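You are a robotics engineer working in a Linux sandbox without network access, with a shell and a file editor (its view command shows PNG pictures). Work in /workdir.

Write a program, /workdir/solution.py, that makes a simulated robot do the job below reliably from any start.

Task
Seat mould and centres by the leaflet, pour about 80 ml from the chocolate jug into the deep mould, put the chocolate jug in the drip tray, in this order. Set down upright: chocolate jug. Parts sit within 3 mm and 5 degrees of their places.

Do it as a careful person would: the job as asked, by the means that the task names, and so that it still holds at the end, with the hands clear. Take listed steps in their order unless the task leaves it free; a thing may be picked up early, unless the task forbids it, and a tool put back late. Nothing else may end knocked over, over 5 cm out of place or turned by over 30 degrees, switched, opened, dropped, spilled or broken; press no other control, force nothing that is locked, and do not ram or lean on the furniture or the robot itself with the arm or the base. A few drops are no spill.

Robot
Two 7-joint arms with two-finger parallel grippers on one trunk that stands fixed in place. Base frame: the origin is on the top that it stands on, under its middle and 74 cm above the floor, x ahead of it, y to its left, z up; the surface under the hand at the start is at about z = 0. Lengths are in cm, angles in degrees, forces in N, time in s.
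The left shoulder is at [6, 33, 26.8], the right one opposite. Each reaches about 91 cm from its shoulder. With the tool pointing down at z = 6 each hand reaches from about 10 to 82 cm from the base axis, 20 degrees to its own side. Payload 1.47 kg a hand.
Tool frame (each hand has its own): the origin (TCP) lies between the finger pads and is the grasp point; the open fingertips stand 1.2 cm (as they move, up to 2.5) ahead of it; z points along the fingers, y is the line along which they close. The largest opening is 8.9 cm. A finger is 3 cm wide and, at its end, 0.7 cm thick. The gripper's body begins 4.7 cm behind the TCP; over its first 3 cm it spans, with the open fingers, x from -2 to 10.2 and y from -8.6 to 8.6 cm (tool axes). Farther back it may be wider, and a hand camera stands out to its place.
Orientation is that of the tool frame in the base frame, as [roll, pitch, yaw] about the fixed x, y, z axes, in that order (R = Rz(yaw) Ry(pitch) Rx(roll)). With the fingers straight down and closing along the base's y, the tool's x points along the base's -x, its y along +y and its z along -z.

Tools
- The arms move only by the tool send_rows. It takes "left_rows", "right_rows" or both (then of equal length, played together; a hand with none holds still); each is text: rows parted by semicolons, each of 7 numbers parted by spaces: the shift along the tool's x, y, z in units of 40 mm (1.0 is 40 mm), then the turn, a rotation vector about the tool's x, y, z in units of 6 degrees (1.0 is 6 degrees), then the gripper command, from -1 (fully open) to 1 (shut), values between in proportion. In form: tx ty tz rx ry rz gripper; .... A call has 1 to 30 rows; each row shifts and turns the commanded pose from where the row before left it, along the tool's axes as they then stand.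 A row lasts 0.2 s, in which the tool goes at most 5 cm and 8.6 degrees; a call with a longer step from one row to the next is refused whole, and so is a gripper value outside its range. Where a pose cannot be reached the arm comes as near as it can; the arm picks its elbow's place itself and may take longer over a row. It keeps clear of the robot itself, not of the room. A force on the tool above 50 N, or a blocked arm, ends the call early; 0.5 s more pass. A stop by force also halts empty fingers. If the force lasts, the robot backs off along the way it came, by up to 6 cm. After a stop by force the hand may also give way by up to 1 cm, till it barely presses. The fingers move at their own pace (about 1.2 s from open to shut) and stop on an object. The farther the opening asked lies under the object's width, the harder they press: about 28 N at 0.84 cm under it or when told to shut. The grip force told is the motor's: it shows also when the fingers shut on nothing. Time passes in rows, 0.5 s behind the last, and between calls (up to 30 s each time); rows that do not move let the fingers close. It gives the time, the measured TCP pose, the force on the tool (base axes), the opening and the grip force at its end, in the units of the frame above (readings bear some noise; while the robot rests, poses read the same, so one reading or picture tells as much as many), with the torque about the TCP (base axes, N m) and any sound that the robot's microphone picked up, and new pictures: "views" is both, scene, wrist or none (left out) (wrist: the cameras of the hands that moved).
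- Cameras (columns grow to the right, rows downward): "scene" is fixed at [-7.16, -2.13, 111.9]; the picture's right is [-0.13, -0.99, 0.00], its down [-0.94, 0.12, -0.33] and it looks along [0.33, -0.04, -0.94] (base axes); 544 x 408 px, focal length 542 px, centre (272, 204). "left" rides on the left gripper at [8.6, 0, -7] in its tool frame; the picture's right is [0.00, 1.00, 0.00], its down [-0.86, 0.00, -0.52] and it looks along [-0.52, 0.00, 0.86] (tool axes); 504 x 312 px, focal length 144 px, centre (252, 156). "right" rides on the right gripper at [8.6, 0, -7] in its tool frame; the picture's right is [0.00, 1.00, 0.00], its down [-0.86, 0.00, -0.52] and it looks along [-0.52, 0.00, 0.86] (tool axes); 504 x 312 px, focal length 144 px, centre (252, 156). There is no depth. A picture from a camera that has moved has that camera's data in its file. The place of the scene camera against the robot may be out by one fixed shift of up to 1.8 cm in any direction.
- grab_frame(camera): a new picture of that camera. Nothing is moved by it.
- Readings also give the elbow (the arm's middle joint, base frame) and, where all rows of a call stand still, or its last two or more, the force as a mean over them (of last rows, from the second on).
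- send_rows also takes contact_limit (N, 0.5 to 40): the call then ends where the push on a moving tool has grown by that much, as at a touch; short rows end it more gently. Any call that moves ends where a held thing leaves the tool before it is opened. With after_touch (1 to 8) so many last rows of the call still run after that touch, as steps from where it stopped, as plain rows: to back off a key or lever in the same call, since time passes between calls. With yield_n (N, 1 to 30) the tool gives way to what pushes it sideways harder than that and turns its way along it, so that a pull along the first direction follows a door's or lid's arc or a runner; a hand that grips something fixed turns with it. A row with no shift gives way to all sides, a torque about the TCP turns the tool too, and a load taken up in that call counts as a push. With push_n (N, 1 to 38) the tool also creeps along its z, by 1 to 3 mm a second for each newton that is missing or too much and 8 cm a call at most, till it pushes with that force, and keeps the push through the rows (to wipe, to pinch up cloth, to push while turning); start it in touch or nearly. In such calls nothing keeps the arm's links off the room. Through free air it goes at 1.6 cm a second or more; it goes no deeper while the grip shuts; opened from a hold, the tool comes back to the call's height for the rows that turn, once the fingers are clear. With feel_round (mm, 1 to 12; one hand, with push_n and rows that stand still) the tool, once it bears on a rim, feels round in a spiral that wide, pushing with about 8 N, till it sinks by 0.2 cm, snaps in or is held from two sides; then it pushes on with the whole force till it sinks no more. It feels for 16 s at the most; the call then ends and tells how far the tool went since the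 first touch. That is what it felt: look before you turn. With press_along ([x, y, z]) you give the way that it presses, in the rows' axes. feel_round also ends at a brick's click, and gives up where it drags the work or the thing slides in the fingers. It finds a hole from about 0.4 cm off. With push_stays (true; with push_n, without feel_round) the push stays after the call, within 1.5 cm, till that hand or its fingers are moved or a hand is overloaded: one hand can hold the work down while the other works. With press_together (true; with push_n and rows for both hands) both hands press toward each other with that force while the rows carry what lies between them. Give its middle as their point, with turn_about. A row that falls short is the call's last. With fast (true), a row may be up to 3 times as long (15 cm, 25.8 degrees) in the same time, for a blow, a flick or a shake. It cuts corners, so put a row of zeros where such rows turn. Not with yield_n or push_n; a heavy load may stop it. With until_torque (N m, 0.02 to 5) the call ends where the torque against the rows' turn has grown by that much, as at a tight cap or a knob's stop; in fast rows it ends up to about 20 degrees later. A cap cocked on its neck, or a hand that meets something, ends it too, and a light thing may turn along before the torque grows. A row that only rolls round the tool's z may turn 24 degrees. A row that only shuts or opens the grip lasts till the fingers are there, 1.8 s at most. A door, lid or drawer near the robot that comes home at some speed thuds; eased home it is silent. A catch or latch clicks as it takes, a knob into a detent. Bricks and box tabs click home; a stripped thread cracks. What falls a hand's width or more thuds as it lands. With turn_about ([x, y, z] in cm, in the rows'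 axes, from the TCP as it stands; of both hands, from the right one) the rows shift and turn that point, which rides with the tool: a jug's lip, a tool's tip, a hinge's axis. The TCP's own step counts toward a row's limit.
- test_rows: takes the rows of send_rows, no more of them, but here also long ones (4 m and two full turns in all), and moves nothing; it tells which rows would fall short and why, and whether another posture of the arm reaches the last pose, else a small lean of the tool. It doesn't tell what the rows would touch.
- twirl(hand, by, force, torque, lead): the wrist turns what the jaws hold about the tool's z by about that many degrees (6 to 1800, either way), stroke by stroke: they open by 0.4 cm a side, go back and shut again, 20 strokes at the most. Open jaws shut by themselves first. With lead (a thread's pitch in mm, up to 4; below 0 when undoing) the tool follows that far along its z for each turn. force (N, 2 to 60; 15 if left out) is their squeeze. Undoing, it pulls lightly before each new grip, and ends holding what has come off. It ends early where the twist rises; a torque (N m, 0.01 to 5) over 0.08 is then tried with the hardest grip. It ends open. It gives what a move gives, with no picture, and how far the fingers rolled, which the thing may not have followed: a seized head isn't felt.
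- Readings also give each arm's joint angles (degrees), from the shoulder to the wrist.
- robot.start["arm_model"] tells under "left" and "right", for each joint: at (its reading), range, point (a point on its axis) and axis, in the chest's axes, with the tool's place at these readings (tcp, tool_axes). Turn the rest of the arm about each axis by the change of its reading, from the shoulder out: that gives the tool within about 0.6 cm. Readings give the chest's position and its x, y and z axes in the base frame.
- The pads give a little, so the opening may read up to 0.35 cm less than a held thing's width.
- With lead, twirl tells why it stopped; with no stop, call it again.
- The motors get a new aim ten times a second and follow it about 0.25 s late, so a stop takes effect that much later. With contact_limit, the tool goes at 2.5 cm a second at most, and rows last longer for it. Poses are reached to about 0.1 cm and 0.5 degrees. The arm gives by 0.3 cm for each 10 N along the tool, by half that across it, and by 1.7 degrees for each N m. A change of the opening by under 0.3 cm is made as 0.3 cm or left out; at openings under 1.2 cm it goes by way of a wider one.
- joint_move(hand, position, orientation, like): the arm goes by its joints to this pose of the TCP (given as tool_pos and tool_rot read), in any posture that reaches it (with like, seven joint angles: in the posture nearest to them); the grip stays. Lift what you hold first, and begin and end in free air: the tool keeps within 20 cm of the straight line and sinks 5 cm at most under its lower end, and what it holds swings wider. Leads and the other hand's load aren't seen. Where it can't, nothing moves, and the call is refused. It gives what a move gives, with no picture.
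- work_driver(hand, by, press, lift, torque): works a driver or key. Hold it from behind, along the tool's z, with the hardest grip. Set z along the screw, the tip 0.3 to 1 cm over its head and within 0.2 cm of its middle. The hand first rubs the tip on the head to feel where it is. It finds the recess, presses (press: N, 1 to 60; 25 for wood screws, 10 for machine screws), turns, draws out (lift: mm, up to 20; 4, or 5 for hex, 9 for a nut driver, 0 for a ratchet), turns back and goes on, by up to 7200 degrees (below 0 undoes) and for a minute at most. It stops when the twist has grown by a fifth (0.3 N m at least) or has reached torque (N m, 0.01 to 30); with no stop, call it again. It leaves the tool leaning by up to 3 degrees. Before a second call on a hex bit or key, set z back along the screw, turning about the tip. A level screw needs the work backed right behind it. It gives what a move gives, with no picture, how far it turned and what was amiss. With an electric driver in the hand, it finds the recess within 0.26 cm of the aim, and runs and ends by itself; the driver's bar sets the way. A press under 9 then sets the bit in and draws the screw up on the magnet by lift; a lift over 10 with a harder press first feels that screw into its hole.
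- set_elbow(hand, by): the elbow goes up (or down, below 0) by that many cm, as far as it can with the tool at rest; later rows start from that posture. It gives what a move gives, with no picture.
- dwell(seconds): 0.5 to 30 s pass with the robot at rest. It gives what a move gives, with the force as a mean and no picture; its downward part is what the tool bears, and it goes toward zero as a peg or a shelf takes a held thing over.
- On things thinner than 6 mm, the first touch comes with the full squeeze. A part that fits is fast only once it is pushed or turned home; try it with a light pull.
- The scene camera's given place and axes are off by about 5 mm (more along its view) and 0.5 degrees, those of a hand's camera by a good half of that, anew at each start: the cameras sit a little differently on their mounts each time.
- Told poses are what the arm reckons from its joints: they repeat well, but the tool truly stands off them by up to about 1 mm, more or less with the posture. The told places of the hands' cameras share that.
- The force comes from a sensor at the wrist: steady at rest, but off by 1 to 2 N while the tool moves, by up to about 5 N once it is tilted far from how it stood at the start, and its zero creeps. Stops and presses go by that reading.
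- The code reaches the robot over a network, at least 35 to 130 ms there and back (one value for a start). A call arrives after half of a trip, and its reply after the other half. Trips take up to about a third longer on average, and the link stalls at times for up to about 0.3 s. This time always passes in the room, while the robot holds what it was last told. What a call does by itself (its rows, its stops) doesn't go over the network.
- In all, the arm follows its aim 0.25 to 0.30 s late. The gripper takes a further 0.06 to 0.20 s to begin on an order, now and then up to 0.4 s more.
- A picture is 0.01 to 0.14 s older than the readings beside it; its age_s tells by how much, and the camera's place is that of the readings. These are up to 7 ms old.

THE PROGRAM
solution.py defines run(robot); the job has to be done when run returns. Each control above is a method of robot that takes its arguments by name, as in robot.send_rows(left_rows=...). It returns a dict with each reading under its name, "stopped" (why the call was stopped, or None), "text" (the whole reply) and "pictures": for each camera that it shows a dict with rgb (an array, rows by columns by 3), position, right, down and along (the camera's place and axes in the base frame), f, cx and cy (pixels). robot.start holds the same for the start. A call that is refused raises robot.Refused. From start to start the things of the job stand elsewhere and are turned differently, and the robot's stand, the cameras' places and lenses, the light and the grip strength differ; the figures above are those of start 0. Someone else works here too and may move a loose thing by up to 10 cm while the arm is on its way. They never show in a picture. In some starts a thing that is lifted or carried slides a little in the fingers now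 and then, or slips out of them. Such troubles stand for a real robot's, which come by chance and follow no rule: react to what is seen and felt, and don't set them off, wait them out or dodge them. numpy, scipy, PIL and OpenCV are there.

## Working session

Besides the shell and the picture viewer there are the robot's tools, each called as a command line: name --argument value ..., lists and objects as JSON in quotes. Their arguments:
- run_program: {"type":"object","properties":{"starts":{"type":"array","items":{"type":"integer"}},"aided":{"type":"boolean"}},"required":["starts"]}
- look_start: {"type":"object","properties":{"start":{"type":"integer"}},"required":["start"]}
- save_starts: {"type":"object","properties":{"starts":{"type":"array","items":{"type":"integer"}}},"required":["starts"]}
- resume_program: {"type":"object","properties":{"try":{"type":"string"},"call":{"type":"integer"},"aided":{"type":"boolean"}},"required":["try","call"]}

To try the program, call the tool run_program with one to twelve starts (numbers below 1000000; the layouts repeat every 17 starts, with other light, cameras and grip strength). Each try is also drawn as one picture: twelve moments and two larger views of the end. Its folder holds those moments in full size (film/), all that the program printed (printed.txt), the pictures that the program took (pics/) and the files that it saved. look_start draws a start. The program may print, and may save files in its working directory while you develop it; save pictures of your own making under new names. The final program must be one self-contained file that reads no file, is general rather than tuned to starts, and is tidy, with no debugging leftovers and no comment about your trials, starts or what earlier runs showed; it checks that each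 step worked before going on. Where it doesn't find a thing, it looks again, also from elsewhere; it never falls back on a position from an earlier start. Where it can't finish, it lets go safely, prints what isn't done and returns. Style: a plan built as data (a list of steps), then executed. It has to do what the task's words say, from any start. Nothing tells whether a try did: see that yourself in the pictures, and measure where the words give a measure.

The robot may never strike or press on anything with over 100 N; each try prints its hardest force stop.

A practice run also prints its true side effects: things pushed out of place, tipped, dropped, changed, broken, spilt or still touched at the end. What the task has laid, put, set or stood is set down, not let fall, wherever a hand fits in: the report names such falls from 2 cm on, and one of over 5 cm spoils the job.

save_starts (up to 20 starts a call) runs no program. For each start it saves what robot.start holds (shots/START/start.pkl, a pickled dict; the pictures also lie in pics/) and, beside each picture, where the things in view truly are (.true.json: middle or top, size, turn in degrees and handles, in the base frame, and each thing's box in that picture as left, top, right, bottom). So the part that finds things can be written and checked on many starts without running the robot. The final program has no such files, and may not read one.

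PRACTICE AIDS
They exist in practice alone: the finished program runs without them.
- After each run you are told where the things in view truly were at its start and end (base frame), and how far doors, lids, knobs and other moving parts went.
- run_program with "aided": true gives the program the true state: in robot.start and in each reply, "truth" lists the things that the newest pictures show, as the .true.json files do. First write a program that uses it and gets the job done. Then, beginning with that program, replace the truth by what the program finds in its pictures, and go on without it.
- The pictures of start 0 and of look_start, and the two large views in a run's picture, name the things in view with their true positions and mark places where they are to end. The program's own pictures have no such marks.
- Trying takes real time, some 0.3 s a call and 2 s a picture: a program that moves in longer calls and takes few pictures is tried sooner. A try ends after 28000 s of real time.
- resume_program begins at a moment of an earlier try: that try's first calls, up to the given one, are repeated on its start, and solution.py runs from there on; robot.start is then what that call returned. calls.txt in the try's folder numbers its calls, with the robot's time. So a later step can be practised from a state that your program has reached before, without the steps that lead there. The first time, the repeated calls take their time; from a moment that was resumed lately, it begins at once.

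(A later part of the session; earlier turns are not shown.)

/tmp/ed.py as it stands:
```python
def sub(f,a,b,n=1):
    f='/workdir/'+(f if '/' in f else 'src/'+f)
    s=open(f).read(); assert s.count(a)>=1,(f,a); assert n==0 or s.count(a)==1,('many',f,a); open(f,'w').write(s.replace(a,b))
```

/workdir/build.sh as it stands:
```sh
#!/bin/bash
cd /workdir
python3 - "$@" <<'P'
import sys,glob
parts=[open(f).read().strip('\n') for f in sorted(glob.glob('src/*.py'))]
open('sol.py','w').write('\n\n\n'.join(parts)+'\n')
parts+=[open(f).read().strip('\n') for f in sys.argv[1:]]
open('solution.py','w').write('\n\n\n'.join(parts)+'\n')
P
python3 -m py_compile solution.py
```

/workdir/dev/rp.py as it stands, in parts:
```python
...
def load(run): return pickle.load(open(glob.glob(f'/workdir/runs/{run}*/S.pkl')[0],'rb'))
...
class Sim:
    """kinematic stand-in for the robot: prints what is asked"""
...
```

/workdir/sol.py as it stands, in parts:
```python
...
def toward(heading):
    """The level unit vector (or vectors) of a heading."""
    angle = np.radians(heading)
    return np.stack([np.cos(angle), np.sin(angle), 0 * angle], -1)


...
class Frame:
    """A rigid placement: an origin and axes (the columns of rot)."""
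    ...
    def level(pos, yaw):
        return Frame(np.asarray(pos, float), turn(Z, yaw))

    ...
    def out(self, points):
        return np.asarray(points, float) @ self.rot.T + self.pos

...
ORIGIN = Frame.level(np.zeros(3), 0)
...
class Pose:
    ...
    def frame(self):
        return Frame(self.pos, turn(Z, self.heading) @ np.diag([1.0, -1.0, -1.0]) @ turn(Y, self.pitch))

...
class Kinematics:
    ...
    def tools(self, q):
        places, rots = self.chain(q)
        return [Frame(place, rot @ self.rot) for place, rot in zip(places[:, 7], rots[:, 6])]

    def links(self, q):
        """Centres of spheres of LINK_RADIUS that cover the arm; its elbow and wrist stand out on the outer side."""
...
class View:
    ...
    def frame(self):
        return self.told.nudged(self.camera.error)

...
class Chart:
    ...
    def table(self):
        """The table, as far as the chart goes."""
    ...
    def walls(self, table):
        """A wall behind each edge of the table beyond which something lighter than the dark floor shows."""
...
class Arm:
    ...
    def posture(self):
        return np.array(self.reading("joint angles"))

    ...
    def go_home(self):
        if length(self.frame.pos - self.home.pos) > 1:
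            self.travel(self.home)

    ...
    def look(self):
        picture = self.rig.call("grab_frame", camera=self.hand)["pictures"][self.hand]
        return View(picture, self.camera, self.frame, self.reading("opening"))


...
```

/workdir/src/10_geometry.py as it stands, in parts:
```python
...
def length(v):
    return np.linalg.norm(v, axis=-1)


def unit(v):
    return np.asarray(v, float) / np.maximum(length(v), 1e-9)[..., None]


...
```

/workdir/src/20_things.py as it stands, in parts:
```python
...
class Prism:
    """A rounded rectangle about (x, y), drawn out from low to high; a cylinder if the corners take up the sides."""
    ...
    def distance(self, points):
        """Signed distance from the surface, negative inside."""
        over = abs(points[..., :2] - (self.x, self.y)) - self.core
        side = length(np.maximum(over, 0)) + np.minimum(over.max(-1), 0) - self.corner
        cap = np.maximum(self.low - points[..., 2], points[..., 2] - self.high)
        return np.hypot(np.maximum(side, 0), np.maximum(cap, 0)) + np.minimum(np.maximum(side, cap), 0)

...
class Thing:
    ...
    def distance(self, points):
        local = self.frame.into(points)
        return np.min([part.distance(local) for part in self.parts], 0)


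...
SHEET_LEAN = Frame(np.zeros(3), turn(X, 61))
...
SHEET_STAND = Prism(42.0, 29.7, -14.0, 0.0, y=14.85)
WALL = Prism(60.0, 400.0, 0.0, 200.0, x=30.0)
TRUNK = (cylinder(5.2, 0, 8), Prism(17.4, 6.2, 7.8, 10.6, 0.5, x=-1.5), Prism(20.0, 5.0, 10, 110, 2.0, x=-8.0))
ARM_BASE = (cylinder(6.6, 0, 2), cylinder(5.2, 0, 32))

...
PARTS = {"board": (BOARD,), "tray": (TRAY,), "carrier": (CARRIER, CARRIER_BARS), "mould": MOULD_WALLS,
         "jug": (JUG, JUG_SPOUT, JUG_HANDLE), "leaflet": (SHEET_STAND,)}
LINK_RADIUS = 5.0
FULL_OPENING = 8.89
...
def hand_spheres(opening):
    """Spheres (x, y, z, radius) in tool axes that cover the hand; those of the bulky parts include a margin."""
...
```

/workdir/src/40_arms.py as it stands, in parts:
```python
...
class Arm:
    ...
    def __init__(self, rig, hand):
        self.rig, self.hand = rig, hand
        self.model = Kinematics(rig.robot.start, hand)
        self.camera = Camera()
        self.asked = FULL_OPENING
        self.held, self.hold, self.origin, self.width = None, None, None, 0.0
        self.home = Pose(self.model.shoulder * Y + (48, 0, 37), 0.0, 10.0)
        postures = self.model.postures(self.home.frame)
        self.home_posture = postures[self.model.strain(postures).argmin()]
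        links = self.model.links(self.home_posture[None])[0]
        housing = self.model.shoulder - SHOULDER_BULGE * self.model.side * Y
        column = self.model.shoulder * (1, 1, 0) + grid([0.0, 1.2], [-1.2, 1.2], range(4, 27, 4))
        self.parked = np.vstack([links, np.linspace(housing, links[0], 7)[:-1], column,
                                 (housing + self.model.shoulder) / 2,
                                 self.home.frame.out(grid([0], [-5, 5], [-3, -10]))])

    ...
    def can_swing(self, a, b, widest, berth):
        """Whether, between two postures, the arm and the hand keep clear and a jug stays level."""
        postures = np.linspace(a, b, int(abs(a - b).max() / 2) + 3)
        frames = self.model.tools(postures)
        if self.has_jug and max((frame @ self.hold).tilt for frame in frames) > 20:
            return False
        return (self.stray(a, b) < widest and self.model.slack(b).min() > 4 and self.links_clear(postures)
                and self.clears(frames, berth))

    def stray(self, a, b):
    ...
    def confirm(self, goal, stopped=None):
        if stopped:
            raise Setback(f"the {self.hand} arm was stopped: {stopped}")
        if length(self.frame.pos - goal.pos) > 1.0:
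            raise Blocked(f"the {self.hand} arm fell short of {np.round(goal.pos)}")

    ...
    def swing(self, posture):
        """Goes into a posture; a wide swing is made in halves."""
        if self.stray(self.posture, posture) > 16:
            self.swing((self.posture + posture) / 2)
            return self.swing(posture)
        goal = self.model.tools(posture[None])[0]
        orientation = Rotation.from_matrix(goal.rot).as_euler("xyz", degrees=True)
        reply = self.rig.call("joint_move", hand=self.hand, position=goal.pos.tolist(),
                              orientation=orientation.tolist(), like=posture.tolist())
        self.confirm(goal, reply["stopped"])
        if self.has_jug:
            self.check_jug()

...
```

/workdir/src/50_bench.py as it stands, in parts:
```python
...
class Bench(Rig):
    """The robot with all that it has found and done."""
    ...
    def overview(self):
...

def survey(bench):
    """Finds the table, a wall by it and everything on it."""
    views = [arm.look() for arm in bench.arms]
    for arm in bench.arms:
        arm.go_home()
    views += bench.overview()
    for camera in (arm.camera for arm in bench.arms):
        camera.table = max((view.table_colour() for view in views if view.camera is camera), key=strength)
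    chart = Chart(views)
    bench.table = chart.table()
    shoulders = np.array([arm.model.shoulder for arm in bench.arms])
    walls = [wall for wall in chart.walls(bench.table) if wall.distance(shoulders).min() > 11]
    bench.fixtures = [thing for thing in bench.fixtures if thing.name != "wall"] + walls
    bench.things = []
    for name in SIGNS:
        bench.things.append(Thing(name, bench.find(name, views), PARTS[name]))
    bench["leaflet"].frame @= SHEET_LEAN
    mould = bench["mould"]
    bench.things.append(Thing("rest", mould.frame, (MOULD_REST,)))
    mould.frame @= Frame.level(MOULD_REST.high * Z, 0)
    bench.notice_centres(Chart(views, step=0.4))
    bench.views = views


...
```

```bash
cd /workdir && ./py - <<'E'
from ed import sub
sub('20_things.py','''WALL = Prism(60.0, 400.0, 0.0, 200.0, x=30.0)
''','''WALL = Prism(60.0, 400.0, 0.0, 200.0, x=30.0)
UNEXPLORED = Prism(100.0, 200.0, 0.0, 26.5, x=74.0)  # the space over the table that a leaflet may take up
''')
sub('50_bench.py','''def survey(bench):
    """Finds the table, a wall by it and everything on it."""
    views = [arm.look() for arm in bench.arms]
''','''def possible_walls(bench):
    """Walls on three sides, as near as they could be while the arms have room where they are and over the table."""
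    points = np.vstack([part for arm in bench.arms for part in (arm.model.links(arm.posture[None])[0],
                                                                arm.frame.out(hand_spheres(FULL_OPENING)[:, :3]))])
    for heading, least in ((90, 48), (0, 72), (-90, 48)):
        reach = max(least, (points @ toward(heading)).max() + LINK_RADIUS)
        yield Thing("wall", Frame.level(reach * toward(heading), heading), (WALL,))


def survey(bench):
    """Finds the table, the walls by it and everything on it."""
    robot_parts = [thing for thing in bench.fixtures if thing.name != "wall"]
    bench.fixtures = [*robot_parts, *possible_walls(bench)]
    bench.things = [Thing("unexplored", ORIGIN, (UNEXPLORED,))]
    views = [arm.look() for arm in bench.arms]
''')
sub('50_bench.py','''    walls = [wall for wall in chart.walls(bench.table) if wall.distance(shoulders).min() > 11]
    bench.fixtures = [thing for thing in bench.fixtures if thing.name != "wall"] + walls
''','''    bench.fixtures = robot_parts + [wall for wall in chart.walls(bench.table) if wall.distance(shoulders).min() > 11]
''')
E
./build.sh
cat > dev/first.py <<'E'
"""offline: the first moves from every saved start, checked against the layout's walls and leaflet"""
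from rp import *
import time
seen=pickle.load(open('/tmp/seen.pkl','rb'))
starts={}
for f in glob.glob('/workdir/shots/*/start.pkl'): starts[int(f.split('/')[-2])]=f
for f in glob.glob('/workdir/runs/0[2-5]*_start*/start.pkl'): starts.setdefault(int(f.split('/')[-2].split('start')[1]),f)
class S2(Sim):
    def __init__(s,f): s.start=pickle.load(open(f,'rb')); s.quiet=True; s.worst=99; s.n=0; s.kinds=[]
    def check(s,a,qs):
        sp=hand_spheres(8.89); P=np.array([f.out(sp[:,:3]) for f in a.model.tools(qs)]); L=a.model.links(qs)
        s.worst=min(s.worst,min(min((t.distance(P)-sp[:,3]).min(),t.distance(L).min()-5) for t in s.real)); s.n+=1
    def joint_move(s,hand,position,orientation,like):
        a=s.b.arms[hand=='right']; s.check(a,np.linspace(a.posture,like,25)); s.kinds.append(hand[0]); return Sim.joint_move(s,hand,position,orientation,like)
    def send_rows(s,**k):
        a=s.b.arms['left_rows' not in k]; q=a.posture; r=Sim.send_rows(s,**k); s.check(a,np.linspace(q,a.posture,25)); s.kinds.append(a.hand[0].upper()); return r
only=list(map(int,sys.argv[2:])); old=sys.argv[1]=='old'
for n in sorted(only or starts):
    r=S2(starts[n])
    if r.start['t']>0.5: continue
    b=r.b=Bench(r); _,walls,lf,yaw,_=seen[n%17][0]
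    r.real=[Thing('wall',Frame.level(np.array(p),y),(WALL,)) for p,y in walls]+[Thing('leaflet',Frame.level(np.array(lf),yaw)@SHEET_LEAN,PARTS['leaflet'])]
    if not old: b.fixtures+=list(possible_walls(b)); b.things=[Thing('unexplored',ORIGIN,(UNEXPLORED,))]
    for a in b.arms: a.look=lambda:1; r.check(a,a.posture[None])
    w0=r.worst; t=time.time()
    try:
        for a in b.arms: a.go_home()
        r.kinds.append('|'); k=len(b.overview())
    except Setback as e: k=str(e)
    print(n,n%17,f'start {w0:.1f} worst {r.worst:.1f}',k,''.join(r.kinds),f'{time.time()-t:.1f}s',flush=True)
E
(./py dev/first.py old > /tmp/first_old.txt 2>&1 &) ; timeout 560 ./py dev/first.py new > /tmp/first_new.txt 2>&1; for f in old new; do echo $f; wc -l /tmp/first_$f.txt; sort -k6 -n /tmp/first_$f.txt | head -12; awk '{print $7,$8}' /tmp/first_$f.txt | sort | uniq -c | sort -rn | head -20; done
```

```text
old
217 /tmp/first_old.txt
7046 8 start 4.3 worst -10.8 6 llllr|llllrrr 0.5s
7026 5 start 2.1 worst 0.3 6 lr|llllrrr 0.3s
7043 5 start 0.9 worst 0.4 6 lr|llllrrr 0.3s
209 5 start 1.5 worst 0.5 6 lr|llllrrr 0.2s
365 8 start 1.0 worst 0.5 6 lr|llllrrr 0.3s
7080 8 start 1.0 worst 0.5 6 lr|llllrrr 0.2s
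7063 8 start 0.9 worst 0.9 6 lr|llllrrr 0.2s
345 5 start 1.0 worst 1.0 6 lr|llllrrr 0.2s
7097 8 start 1.0 worst 1.0 6 lr|llllrrr 0.3s
348 8 start 1.1 worst 1.1 6 lr|llllrrr 0.2s
7029 8 start 1.1 worst 1.1 6 lr|llllrrr 0.2s
5 5 start 1.2 worst 1.2 6 lr|llllrrr 0.3s
    216 6 lr|llllrrr
      1 6 llllr|llllrrr
new
217 /tmp/first_new.txt
7043 5 start 0.9 worst 0.9 6 lr|lllllrrr 0.4s
7063 8 start 0.9 worst 0.9 6 lr|llllrrr 0.4s
345 5 start 1.0 worst 1.0 6 lr|llllllrrr 0.2s
365 8 start 1.0 worst 1.0 6 lr|llllrrr 0.5s
7080 8 start 1.0 worst 1.0 6 lr|lllllrrr 0.4s
7097 8 start 1.0 worst 1.0 6 lr|llllllrrr 0.3s
348 8 start 1.1 worst 1.1 6 lr|lllllrrr 0.3s
7029 8 start 1.1 worst 1.1 6 lr|llllrrr 0.7s
5 5 start 1.2 worst 1.2 6 lr|lllllrrr 0.3s
7077 5 start 1.2 worst 1.2 6 lr|llllrrr 0.2s
7114 8 start 1.2 worst 1.2 6 lr|llllrrr 0.6s
362 5 start 1.3 worst 1.3 6 lr|llllllrrr 0.3s
     93 6 lr|llllllrrr
     78 6 lr|llllrrr
     31 6 lr|lllllrrr
      4 6 lrr|llllllrrr
      2 6 lrr|llllrrr
      2 6 llr|lllllrrr
      1 6 lrr|lllllrrr
      1 6 llr|llllrrr
      1 6 llr|llllllrrr
      1 6 lllr|llllrrr
      1 6 lllr|lllllrrr
      1 6 lllr|llllllrrr
      1 6 llllr|llllrrr
```

```bash
cd /workdir && grep -E "^(7046|7000|7084|7119|5006|314|318|7095|7079) " /tmp/first_new.txt; grep -m3 "lr|llllllrrr" /tmp/first_new.txt; sed -i 's/s.quiet=True; s.worst/s.quiet=not only; s.worst/' dev/first.py; ./py dev/first.py new 7046 7119 345 7000
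```

```text
314 8 start 7.9 worst 5.0 6 lllr|llllrrr 0.3s
318 12 start 19.8 worst 12.9 6 lrr|llllllrrr 0.3s
5006 8 start 10.7 worst 5.0 6 lr|llllllrrr 0.2s
7000 13 start 20.7 worst 15.0 6 lllr|lllllrrr 0.4s
7046 8 start 4.3 worst 4.0 6 llllr|llllrrr 1.4s
7079 7 start 24.8 worst 11.5 6 lr|llllrrr 0.4s
7084 12 start 17.7 worst 12.9 6 lllr|llllllrrr 0.3s
7095 6 start 8.8 worst 6.0 6 lr|llllllrrr 0.3s
7119 13 start 21.5 worst 15.4 6 lr|llllllrrr 0.3s
2 2 start 22.7 worst 14.2 6 lr|llllllrrr 0.4s
3 3 start 27.5 worst 9.4 6 lr|llllllrrr 0.4s
7 7 start 27.9 worst 11.5 6 lr|llllllrrr 0.2s
 joint left [ -7 -19   5 116   2  73  -2] [48.   33.02 37.  ] h0 p10 stray 1.9
 joint right [ -6 -19   5 116   2  73  -2] [ 48.   -32.98  37.  ] h-0 p10 stray 1.7
 joint left [ -5 -19   4 116   2  73  -1] [48. 33. 37.] h0 p10 stray 0.0
 joint left [ 26   6   0  84   2 101  12] [46. 12. 37.] h-15 p-12 stray 1.6
 joint left [-48   0  68 105  -7  46  14] [62. 14. 37.] h-10 p30 stray 4.3
 joint left [-48 -15  68 105  -7  46  14] [59.7  11.45 42.7 ] h-9 p39 stray 0.2
 joint left [ -8 -34   7 116   3  73  -2] [43.99 32.44 47.41] h0 p25 stray 2.0
 joint left [ -8 -19   7 116   3  73  -2] [48.   33.02 37.  ] h-0 p10 stray 0.4
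 joint right [ -1 -19   1 116   0  73   0] [ 48. -33.  37.] h0 p10 stray 0.0
 joint right [ 26   6   1  85   2 101  12] [ 46. -12.  37.] h15 p-12 stray 1.6
 joint right [100   0 -80 105  -7  46  14] [ 62. -14.  37.] h10 p30 stray 3.8
345 5 start 1.0 worst 1.0 6 lr|llllllrrr 0.3s
 joint left [-42 -54  29 133  18  83 160] [35.93 32.52 36.97] h181 p-12 stray 0.2
 joint left [-13 -35  10 116   4  74  -3] [44.06 32.13 47.26] h0 p25 stray 1.1
 joint left [-13 -20  10 116   4  74  -3] [48. 33. 37.] h0 p10 stray 0.4
 joint right [-13 -20  10 116   4  74  -3] [ 48. -33.  37.] h-0 p10 stray 2.2
 joint left [-13 -20  10 116   4  74  -3] [48. 33. 37.] h0 p10 stray 0.0
 joint left [ 24   6   3  85   2 101  12] [46. 12. 37.] h-15 p-12 stray 1.5
 joint left [102   0 -82 105  -7  46  14] [62. 14. 37.] h-10 p30 stray 3.8
 joint left [ -9 -12  18 113   3  59   2] [55.  23.5 37. ] h-7 p20 stray 5.0
 joint left [-13 -20  10 116   4  74  -3] [48. 33. 37.] h0 p10 stray 0.5
 joint right [-13 -20  10 116   4  74  -3] [ 48. -33.  37.] h-0 p10 stray 0.0
 joint right [ 24   6   3  85   2 101  12] [ 46. -12.  37.] h15 p-12 stray 1.5
 joint right [-65   0  85 105  -7  46  14] [ 62. -14.  37.] h10 p30 stray 3.3
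7000 13 start 20.7 worst 15.0 6 lllr|lllllrrr 0.4s
 joint left [ 67  29 -95  86  60  85 113] [63.77 26.9  43.73] h137 p-33 stray 3.3
 joint left [ 41  15 -53  89  33 106  66] [50.66 25.37 33.43] h73 p-30 stray 3.0
 joint left [  3 -20  18 109   6  82  -1] [42.52 15.45 40.35] h-21 p8 stray 1.4
 joint left [-12 -20  10 116   4  74  -3] [48.   33.01 37.  ] h-0 p10 stray 1.1
 joint right [-13 -20  10 116   4  74  -3] [ 48.   -32.99  37.  ] h0 p10 stray 2.0
 joint left [-12 -20  10 116   4  74  -3] [48. 33. 37.] h-0 p10 stray 0.0
 joint left [ 22   6   5  84   2 101  12] [46. 12. 37.] h-15 p-12 stray 1.5
 joint left [-31   0  51 105  -7  46  14] [62. 14. 37.] h-10 p30 stray 4.7
 joint left [-12 -20  10 116   4  74  -3] [48.   33.01 37.  ] h-0 p10 stray 4.1
 joint right [-13 -20  10 116   4  74  -3] [ 48. -33.  37.] h-0 p10 stray 0.0
 joint right [ 24   6   3  84   2 101  12] [ 46. -12.  37.] h15 p-12 stray 1.5
 joint right [-48   0  69 105  -7  46  14] [ 62. -14.  37.] h10 p30 stray 4.1
7046 8 start 4.3 worst 4.0 6 llllr|llllrrr 1.1s
 joint left [  5 -19  -4 116  -2  73   1] [48.   32.99 37.  ] h-0 p10 stray 5.2
 joint right [-13 -20  10 116   4  74  -3] [ 48.   -33.01  37.  ] h-0 p10 stray 2.3
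 joint left [  1 -19  -1 116   0  73   0] [48. 33. 37.] h-0 p10 stray 0.0
 joint left [ 26   6   1  85   2 101  12] [46. 12. 37.] h-15 p-12 stray 1.6
 joint left [-65   0  85 105  -8  46  14] [62. 14. 37.] h-10 p30 stray 3.8
 joint left [-65 -15  85 105  -8  46  14] [60.77 11.41 38.42] h-9 p35 stray 0.1
 joint left [-10 -34   8 116   3  73  -3] [44.02 32.27 47.34] h0 p25 stray 2.1
 joint left [-10 -19   8 116   3  73  -3] [48.   32.99 37.  ] h-0 p10 stray 0.4
 joint right [-13 -20  10 116   4  74  -3] [ 48. -33.  37.] h0 p10 stray 0.0
 joint right [ 22   6   5  84   2 101  12] [ 46. -12.  37.] h15 p-12 stray 1.5
 joint right [-37   0  57 105  -7  46  14] [ 62. -14.  37.] h10 p30 stray 4.5
7119 13 start 21.5 worst 15.4 6 lr|llllllrrr 0.4s
```

```bash
cd /workdir && grep -n "def unit" -A4 src/10_geometry.py && ./py - <<'E'
from ed import sub
sub('40_arms.py','''        self.held, self.hold, self.origin, self.width = None, None, None, 0.0
''','''        self.held, self.hold, self.origin, self.width = None, None, None, 0.0
        self.barred = []  # postures in which it would have run into something unknown
''')
sub('40_arms.py','''        if self.has_jug and max((frame @ self.hold).tilt for frame in frames) > 20:
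            return False
''','''        if self.has_jug and max((frame @ self.hold).tilt for frame in frames) > 20:
            return False
        if any(length(postures - barred).min() < 9 for barred in self.barred):
            return False
''')
sub('40_arms.py','''        self.confirm(goal, reply["stopped"])
        if self.has_jug:
''','''        if reply["stopped"]:
            self.barred.append(self.posture + 10 * unit(posture - self.posture))
        self.confirm(goal, reply["stopped"])
        if self.has_jug:
''')
E
./build.sh; ./py - <<'E'
from rp import *
seen=pickle.load(open('/tmp/seen.pkl','rb'))
class S2(Sim):
    def joint_move(s,hand,position,orientation,like):
        a=s.b.arms[hand=='right']; qs=np.linspace(a.posture,like,60); sp=hand_spheres(8.89)
        P=np.array([f.out(sp[:,:3]) for f in a.model.tools(qs)]); L=a.model.links(qs)
        g=np.min([np.minimum((t.distance(P)-sp[:,3]).min(1),t.distance(L).min(1)-5) for t in s.real],0)
        hit=np.nonzero(g<-1.2)[0]
        if len(hit):
            r=Sim.joint_move(s,hand,position,orientation,qs[max(hit[0]-1,0)]); r['stopped']='blocked'; print('HIT'); return r
        return Sim.joint_move(s,hand,position,orientation,like)
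r=S2('058_start7046'); b=r.b=Bench(r); _,walls,lf,yaw,_=seen[8][0]
r.real=[Thing('wall',Frame.level(np.array(p),y),(WALL,)) for p,y in walls]
for i in range(5):
    try: b.arms[0].go_home(); print('home'); break
    except Setback as e: print(e)
E
```

```text
23:def unit(v):
24-    return np.asarray(v, float) / np.maximum(length(v), 1e-9)[..., None]
25-
26-
27-def dot(a, b):
 joint left [  68   44 -117  106   56  106  131] [49.53 38.64 35.04] h179 p-8 stray 0.2
HIT
the left arm was stopped: blocked
 joint left [  68   44 -117  106   56  106  131] [49.53 38.64 35.04] h179 p-8 stray 0.0
HIT
the left arm was stopped: blocked
 rows left 4 [  75   57 -122  109   53   99  130] [49.53 38.64 35.04] h179 p-8
 rows left 30 [ 115   32 -132  114   26   80  -16] [48.05 33.2  36.93] h6 p9
 rows left 2 [ 117   32 -134  114   26   80  -22] [48.   33.01 37.  ] h-0 p10
home
```

```bash
cd /workdir && ./build.sh dev/log.py
```

```text
(no output)
```

run_program --starts '[7046,7000,7084,7119,7095,7080,7043]' --aided true

```text
start 7046: the program ran to its end; ended at 999 s after 639 calls; force stops 0; side effects: none; picture: runs/059_start7046/film.png
truly, at the start (base frame, cm): steel carrier middle [50.8, -1.1, 0.7], turned -110.0 degrees; deep mould middle [79.9, 11.4, 3.0], turned -5.0 degrees; marshmallow centre middle [8.8, -3.0, 1.3], turned -146.0 degrees; biscuit centre middle [7.1, 13.6, 1.0], turned 143.0 degrees; marzipan centre middle [13.0, 17.8, 1.0], turned 89.0 degrees; biscuit centre middle [17.1, 4.4, 1.8], turned -28.0 degrees; marzipan centre middle [24.2, 25.0, 1.0], turned 109.0 degrees; marshmallow centre middle [17.5, -12.7, 1.0], turned 77.0 degrees; marshmallow centre middle [23.6, -0.2, 1.8], turned 0.0 degrees; marzipan centre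 middle [21.4, 17.2, 1.0], turned -101.0 degrees; biscuit centre middle [21.0, 4.7, 1.8], turned -86.0 degrees; marzipan centre middle [28.9, 7.8, 1.8], turned 46.0 degrees; biscuit centre middle [33.8, 9.9, 1.0], turned 33.0 degrees; marshmallow centre middle [29.1, -10.7, 1.0], turned 99.0 degrees; chocolate jug middle [70.6, -6.1, 4.3], turned 108.0 degrees; drip tray top [90.9, -11.1, 0.4], turned 29.0 degrees
truly, at the end (base frame, cm): steel carrier middle [50.8, -1.1, 0.7], turned -110.0 degrees; deep mould middle [50.9, -1.1, 1.5], turned -110.0 degrees; marshmallow centre middle [51.9, -8.8, 1.9], turned 160.0 degrees; biscuit centre middle [53.5, -4.5, 1.9], turned -174.0 degrees; marzipan centre middle [55.0, -0.2, 1.9], turned 95.0 degrees; biscuit centre middle [56.7, 4.1, 1.9], turned -35.0 degrees; marzipan centre middle [53.3, 5.4, 1.9], turned 79.0 degrees; marshmallow centre middle [51.7, 1.1, 1.9], turned 122.0 degrees; marshmallow centre middle [50.1, -3.3, 1.9], turned 31.0 degrees; marzipan centre middle [48.5, -7.4, 1.9], turned -148.0 degrees; biscuit centre middle [48.3, 2.3, 1.9], turned -129.0 degrees; marzipan centre middle [46.8, -2.0, 1.9], turned 13.0 degrees; biscuit centre middle [45.2, -6.3, 1.9], turned 5.0 degrees; marshmallow centre middle [49.9, 6.6, 1.9], turned 130.0 degrees; chocolate jug middle [90.0, -11.7, 4.7], turned -13.0 degrees; leaflet middle [62.9, 32.0, 13.3], turned -6.0 degrees
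seat a biscuit centre in row 3, place 2: the biscuit is not in the right hand
seat a biscuit centre in row 3, place 2: the biscuit centre is not to be seen where it was
About 73 of 96 ml are poured.
All done.
real 1464 cpu 92 pics 183

start 7000: the program ran to its end; ended at 781 s after 512 calls; force stops 0; side effects: none; picture: runs/059_start7000/film.png
truly, at the start (base frame, cm): steel carrier middle [41.1, 8.5, 0.7], turned -88.0 degrees; deep mould middle [49.2, -21.6, 3.0], turned -68.0 degrees; marshmallow centre middle [28.8, 45.9, 1.8], turned -111.0 degrees; biscuit centre middle [33.7, 44.0, 1.8], turned -111.0 degrees; marzipan centre middle [54.0, 43.9, 1.0], turned -159.0 degrees; biscuit centre middle [31.7, 39.2, 1.8], turned -111.0 degrees; marzipan centre middle [39.8, 37.0, 1.8], turned 86.0 degrees; marshmallow centre middle [26.9, 41.1, 1.8], turned -111.0 degrees; marshmallow centre middle [23.4, 35.4, 1.8], turned 117.0 degrees; marzipan centre middle [46.7, 32.5, 1.0], turned 76.0 degrees; biscuit centre middle [34.6, 35.9, 1.8], turned -74.0 degrees; marzipan centre middle [53.6, 13.4, 1.0], turned 24.0 degrees; biscuit centre middle [27.5, 30.4, 1.8], turned 109.0 degrees; marshmallow centre middle [23.1, 31.4, 1.8], turned -111.0 degrees; chocolate jug middle [17.3, -15.8, 4.3], turned -144.0 degrees; drip tray top [30.1, -36.5, 0.4], turned -79.0 degrees
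truly, at the end (base frame, cm): steel carrier middle [41.1, 8.5, 0.7], turned -88.0 degrees; deep mould middle [41.2, 8.4, 1.5], turned -88.0 degrees; marshmallow centre middle [45.1, 1.5, 1.9], turned -171.0 degrees; biscuit centre middle [44.6, 15.3, 1.9], turned -156.0 degrees; marzipan centre middle [44.8, 10.7, 1.9], turned 157.0 degrees; biscuit centre middle [44.9, 6.1, 1.9], turned -155.0 degrees; marzipan centre middle [41.0, 15.1, 1.9], turned 55.0 degrees; marshmallow centre middle [41.2, 10.6, 1.9], turned -142.0 degrees; marzipan centre middle [41.6, 1.4, 1.9], turned 30.0 degrees; biscuit centre middle [37.6, 10.4, 1.9], turned -118.0 degrees; marzipan centre middle [37.8, 5.8, 1.9], turned 8.0 degrees; biscuit centre middle [37.8, 1.3, 1.9], turned 79.0 degrees; marshmallow centre middle [37.4, 15.1, 1.9], turned -172.0 degrees; chocolate jug middle [29.6, -36.1, 4.7], turned 138.0 degrees; drip tray top [30.1, -36.6, 0.4], turned -79.0 degrees; mould rest middle [49.3, -21.5, 1.0], turned -68.0 degrees
About 75 of 95 ml are poured.
All done.
real 1203 cpu 76 pics 156

start 7084: the program ran to its end; ended at 852 s after 517 calls; force stops 0; side effects: none; picture: runs/059_start7084/film.png
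truly, at the start (base frame, cm): steel carrier middle [35.7, 7.8, 0.7], turned 2.0 degrees; deep mould middle [48.8, -29.3, 3.0], turned -84.0 degrees; marshmallow centre middle [14.3, 39.8, 1.0], turned 143.0 degrees; biscuit centre middle [39.1, 52.8, 1.0], turned -67.0 degrees; marzipan centre middle [53.4, 40.6, 1.8], turned -99.0 degrees; biscuit centre middle [43.0, 35.2, 1.8], turned -86.0 degrees; marzipan centre middle [47.8, 35.6, 1.8], turned 119.0 degrees; marshmallow centre middle [21.5, 29.1, 1.0], turned -31.0 degrees; marshmallow centre middle [26.8, 35.9, 1.0], turned -156.0 degrees; marzipan centre middle [48.1, 29.5, 1.8], turned -109.0 degrees; biscuit centre middle [43.1, 31.1, 1.8], turned -109.0 degrees; marzipan centre middle [45.9, 22.6, 1.8], turned 34.0 degrees; biscuit centre middle [41.5, 26.2, 1.8], turned -109.0 degrees; marshmallow centre middle [34.9, 26.7, 1.8], turned 36.0 degrees; chocolate jug middle [23.3, -16.2, 4.3], turned -139.0 degrees; drip tray top [26.2, -34.4, 0.4], turned -129.0 degrees
truly, at the end (base frame, cm): steel carrier middle [35.7, 7.8, 0.7], turned 2.0 degrees; deep mould middle [35.7, 7.9, 1.5], turned 2.0 degrees; marshmallow centre middle [42.4, 11.7, 1.9], turned -103.0 degrees; biscuit centre middle [28.8, 11.1, 1.9], turned -142.0 degrees; marzipan centre middle [33.3, 11.3, 1.9], turned -144.0 degrees; biscuit centre middle [37.9, 11.6, 1.9], turned -131.0 degrees; marzipan centre middle [28.8, 7.6, 1.9], turned 73.0 degrees; marshmallow centre middle [38.1, 7.9, 1.9], turned -62.0 degrees; marzipan centre middle [42.6, 8.0, 1.9], turned -139.0 degrees; biscuit centre middle [33.5, 4.3, 1.9], turned -139.0 degrees; marzipan centre middle [38.1, 4.3, 1.9], turned 4.0 degrees; biscuit centre middle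 [42.6, 4.4, 1.9], turned -139.0 degrees; marshmallow centre middle [28.9, 4.1, 1.9], turned 36.0 degrees; chocolate jug middle [26.0, -33.7, 4.7], turned 107.0 degrees; drip tray top [26.2, -34.4, 0.4], turned -129.0 degrees; mould rest middle [48.9, -29.3, 1.0], turned -85.0 degrees
seat a marshmallow centre in row 3, place 1: the left arm finds no clear way to [30. 58.  7.]
About 84 of 96 ml are poured.
All done.
real 1500 cpu 192 pics 153

start 7119: the program ran to its end; ended at 927 s after 590 calls; force stops 0; side effects: none; picture: runs/059_start7119/film.png
truly, at the start (base frame, cm): steel carrier middle [41.1, 8.4, 0.7], turned -88.0 degrees; deep mould middle [49.1, -21.6, 3.0], turned -68.0 degrees; marshmallow centre middle [28.8, 45.9, 1.8], turned -111.0 degrees; biscuit centre middle [33.7, 44.0, 1.8], turned -111.0 degrees; marzipan centre middle [54.0, 43.9, 1.0], turned -159.0 degrees; biscuit centre middle [31.8, 39.1, 1.8], turned -111.0 degrees; marzipan centre middle [39.8, 36.9, 1.8], turned 86.0 degrees; marshmallow centre middle [26.9, 41.0, 1.8], turned -111.0 degrees; marshmallow centre middle [23.4, 35.3, 1.8], turned 117.0 degrees; marzipan centre middle [46.7, 32.4, 1.0], turned 76.0 degrees; biscuit centre middle [34.6, 35.9, 1.8], turned -74.0 degrees; marzipan centre middle [53.6, 13.4, 1.0], turned 24.0 degrees; biscuit centre middle [27.5, 30.4, 1.8], turned 109.0 degrees; marshmallow centre middle [23.1, 31.4, 1.8], turned -111.0 degrees; chocolate jug middle [17.3, -15.8, 4.3], turned -144.0 degrees; drip tray top [30.1, -36.5, 0.4], turned -79.0 degrees
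truly, at the end (base frame, cm): steel carrier middle [41.1, 8.4, 0.7], turned -88.0 degrees; deep mould middle [41.2, 8.5, 1.5], turned -88.0 degrees; marshmallow centre middle [45.0, 1.9, 1.9], turned -159.0 degrees; biscuit centre middle [44.5, 15.6, 1.9], turned -154.0 degrees; marzipan centre middle [44.7, 11.0, 1.9], turned 156.0 degrees; biscuit centre middle [44.9, 6.4, 1.9], turned -156.0 degrees; marzipan centre middle [41.0, 15.5, 1.9], turned 54.0 degrees; marshmallow centre middle [41.1, 10.9, 1.9], turned -140.0 degrees; marzipan centre middle [41.4, 1.6, 1.9], turned 31.0 degrees; biscuit centre middle [37.5, 10.7, 1.9], turned -119.0 degrees; biscuit centre middle [37.8, 1.6, 1.9], turned 80.0 degrees; marshmallow centre middle [37.4, 15.3, 1.9], turned -126.0 degrees; chocolate jug middle [29.6, -36.1, 4.7], turned 139.0 degrees; drip tray top [30.1, -36.6, 0.4], turned -79.0 degrees; mould rest middle [49.2, -21.5, 1.0], turned -68.0 degrees; white board middle [30.8, 36.7, 0.4], turned -111.0 degrees
seat a marshmallow centre in row 3, place 1: the marshmallow is not in the left hand
seat a marshmallow centre in row 3, place 1: the marshmallow centre is not to be seen where it was
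check the amount and top it up if need be: the level in the jug cannot be made out
check the amount and top it up if need be: the level in the jug cannot be made out
About 80 of 97 ml are poured.
All done.
real 1435 cpu 83 pics 173

start 7095: the program ran to its end; ended at 972 s after 578 calls; force stops 0; side effects: none; picture: runs/059_start7095/film.png
truly, at the start (base frame, cm): steel carrier middle [25.6, -9.4, 0.7], turned 163.0 degrees; deep mould middle [36.3, -44.3, 3.0], turned -88.0 degrees; marshmallow centre middle [26.8, 25.8, 1.8], turned -58.0 degrees; biscuit centre middle [32.1, 34.5, 1.0], turned 60.0 degrees; marzipan centre middle [25.7, 39.5, 1.0], turned 83.0 degrees; biscuit centre middle [28.6, 21.2, 1.8], turned -89.0 degrees; marzipan centre middle [47.8, 24.0, 1.0], turned 90.0 degrees; marshmallow centre middle [9.3, 10.9, 1.0], turned -101.0 degrees; marshmallow centre middle [23.5, 15.9, 1.8], turned -89.0 degrees; marzipan centre middle [49.1, 18.1, 1.0], turned 99.0 degrees; biscuit centre middle [31.7, 16.1, 1.8], turned 133.0 degrees; marzipan centre middle [37.1, 5.3, 1.0], turned 8.0 degrees; biscuit centre middle [31.6, 8.6, 1.8], turned 119.0 degrees; marshmallow centre middle [18.3, 8.7, 1.0], turned 94.0 degrees; chocolate jug middle [22.0, -28.6, 4.3], turned 154.0 degrees; drip tray top [15.8, -50.5, 0.4], turned -63.0 degrees
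truly, at the end (base frame, cm): steel carrier middle [25.6, -9.4, 0.7], turned 163.0 degrees; deep mould middle [25.5, -9.4, 1.5], turned -16.0 degrees; marshmallow centre middle [33.1, -7.8, 1.9], turned -87.0 degrees; biscuit centre middle [19.9, -4.0, 1.9], turned -44.0 degrees; marzipan centre middle [24.4, -5.3, 1.9], turned 63.0 degrees; biscuit centre middle [28.7, -6.5, 1.9], turned -104.0 degrees; marzipan centre middle [18.9, -7.5, 1.9], turned 30.0 degrees; marshmallow centre middle [23.3, -8.7, 1.9], turned -131.0 degrees; marshmallow centre middle [27.8, -10.0, 1.9], turned -119.0 degrees; marzipan centre middle [32.1, -11.2, 1.9], turned 84.0 degrees; biscuit centre middle [22.3, -12.1, 1.9], turned 103.0 degrees; marzipan centre middle [26.7, -13.4, 1.9], turned 1.0 degrees; biscuit centre middle [31.1, -14.7, 1.9], turned 104.0 degrees; marshmallow centre middle [18.0, -10.9, 1.9], turned 32.0 degrees; chocolate jug middle [16.0, -51.2, 4.7], turned -91.0 degrees; drip tray top [15.8, -50.5, 0.4], turned -63.0 degrees
seat a biscuit centre in row 3, place 4: the biscuit centre is no longer where it was
seat a biscuit centre in row 3, place 4: the biscuit centre is no longer where it was
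About 86 of 100 ml are poured.
All done.
real 1466 cpu 103 pics 178

start 7080: the program ran to its end; ended at 830 s after 524 calls; force stops 0; side effects: none; picture: runs/059_start7080/film.png
truly, at the start (base frame, cm): steel carrier middle [50.8, -1.1, 0.7], turned -110.0 degrees; deep mould middle [79.9, 11.4, 3.0], turned -5.0 degrees; marshmallow centre middle [8.8, -3.0, 1.3], turned -146.0 degrees; biscuit centre middle [7.1, 13.6, 1.0], turned 143.0 degrees; marzipan centre middle [13.0, 17.8, 1.0], turned 89.0 degrees; biscuit centre middle [17.1, 4.4, 1.8], turned -28.0 degrees; marzipan centre middle [24.2, 25.0, 1.0], turned 109.0 degrees; marshmallow centre middle [17.5, -12.7, 1.0], turned 77.0 degrees; marshmallow centre middle [23.6, -0.2, 1.8], turned 0.0 degrees; marzipan centre middle [21.4, 17.2, 1.0], turned -101.0 degrees; biscuit centre middle [21.0, 4.7, 1.8], turned -86.0 degrees; marzipan centre middle [28.9, 7.8, 1.8], turned 46.0 degrees; biscuit centre middle [33.8, 9.9, 1.0], turned 33.0 degrees; marshmallow centre middle [29.1, -10.7, 1.0], turned 99.0 degrees; chocolate jug middle [70.6, -6.1, 4.3], turned 108.0 degrees; drip tray top [90.9, -11.1, 0.4], turned 29.0 degrees
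truly, at the end (base frame, cm): steel carrier middle [50.8, -1.1, 0.7], turned -110.0 degrees; deep mould middle [50.9, -1.2, 1.5], turned -110.0 degrees; marshmallow centre middle [51.8, -8.9, 1.9], turned 166.0 degrees; biscuit centre middle [56.7, 4.0, 1.9], turned -169.0 degrees; marzipan centre middle [55.0, -0.3, 1.9], turned 46.0 degrees; biscuit centre middle [53.5, -4.7, 1.9], turned -73.0 degrees; marzipan centre middle [53.4, 5.2, 1.9], turned 80.0 degrees; marshmallow centre middle [51.7, 0.9, 1.9], turned 122.0 degrees; marshmallow centre middle [50.1, -3.3, 1.9], turned 31.0 degrees; marzipan centre middle [48.6, -7.7, 1.9], turned -148.0 degrees; biscuit centre middle [48.3, 2.2, 1.9], turned -116.0 degrees; marzipan centre middle [46.8, -2.2, 1.9], turned 16.0 degrees; biscuit centre middle [45.2, -6.4, 1.9], turned 5.0 degrees; marshmallow centre middle [49.9, 6.5, 1.9], turned 130.0 degrees; chocolate jug middle [90.1, -11.8, 4.7], turned -17.0 degrees; leaflet middle [62.9, 32.0, 13.3], turned -6.0 degrees
About 83 of 96 ml are poured.
All done.
real 1307 cpu 77 pics 158

start 7043: the program ran to its end; ended at 881 s after 559 calls; force stops 0; side effects: none; picture: runs/059_start7043/film.png
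truly, at the start (base frame, cm): steel carrier middle [48.0, -14.9, 0.7], turned -15.0 degrees; deep mould middle [71.7, 12.5, 3.0], turned -1.0 degrees; marshmallow centre middle [11.2, 12.2, 1.0], turned -32.0 degrees; biscuit centre middle [19.0, 12.5, 1.0], turned -99.0 degrees; marzipan centre middle [1.0, 9.1, 1.0], turned 63.0 degrees; biscuit centre middle [16.9, -2.0, 1.8], turned -2.0 degrees; marzipan centre middle [19.6, 3.6, 1.8], turned 24.0 degrees; marshmallow centre middle [16.7, -7.2, 1.8], turned -2.0 degrees; marshmallow centre middle [23.3, -9.6, 1.8], turned -55.0 degrees; marzipan centre middle [31.8, 9.6, 1.0], turned -4.0 degrees; biscuit centre middle [22.1, -2.1, 1.8], turned -2.0 degrees; marzipan centre middle [26.1, 4.6, 1.8], turned 164.0 degrees; biscuit centre middle [26.6, -4.6, 1.8], turned -106.0 degrees; marshmallow centre middle [28.1, -10.7, 1.8], turned 136.0 degrees; chocolate jug middle [67.4, -2.4, 4.3], turned -94.0 degrees; drip tray top [87.8, -7.9, 0.4], turned 17.0 degrees
truly, at the end (base frame, cm): steel carrier middle [48.0, -14.9, 0.7], turned -15.0 degrees; deep mould middle [48.0, -14.8, 1.5], turned -14.0 degrees; marshmallow centre middle [40.5, -16.5, 1.9], turned -92.0 degrees; biscuit centre middle [53.9, -19.9, 1.9], turned -156.0 degrees; marzipan centre middle [49.3, -18.7, 1.9], turned 33.0 degrees; biscuit centre middle [45.0, -17.8, 1.9], turned 13.0 degrees; marzipan centre middle [54.8, -16.5, 1.9], turned -22.0 degrees; marshmallow centre middle [45.8, -14.3, 1.9], turned -40.0 degrees; marzipan centre middle [46.7, -10.6, 1.9], turned -34.0 degrees; biscuit centre middle [51.2, -11.9, 1.9], turned 13.0 degrees; marzipan centre middle [41.4, -13.0, 1.9], turned 133.0 degrees; biscuit centre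 middle [42.3, -9.7, 1.9], turned -90.0 degrees; marshmallow centre middle [55.7, -12.9, 1.9], turned 121.0 degrees; chocolate jug middle [87.1, -7.9, 4.7], turned -165.0 degrees; drip tray top [87.8, -7.8, 0.4], turned 17.0 degrees; leaflet middle [48.3, 33.8, 13.3], turned -10.0 degrees
pour 80 ml into the mould: the jug has slid in the hand
About 83 of 98 ml are poured.
All done.
real 1335 cpu 76 pics 171
```

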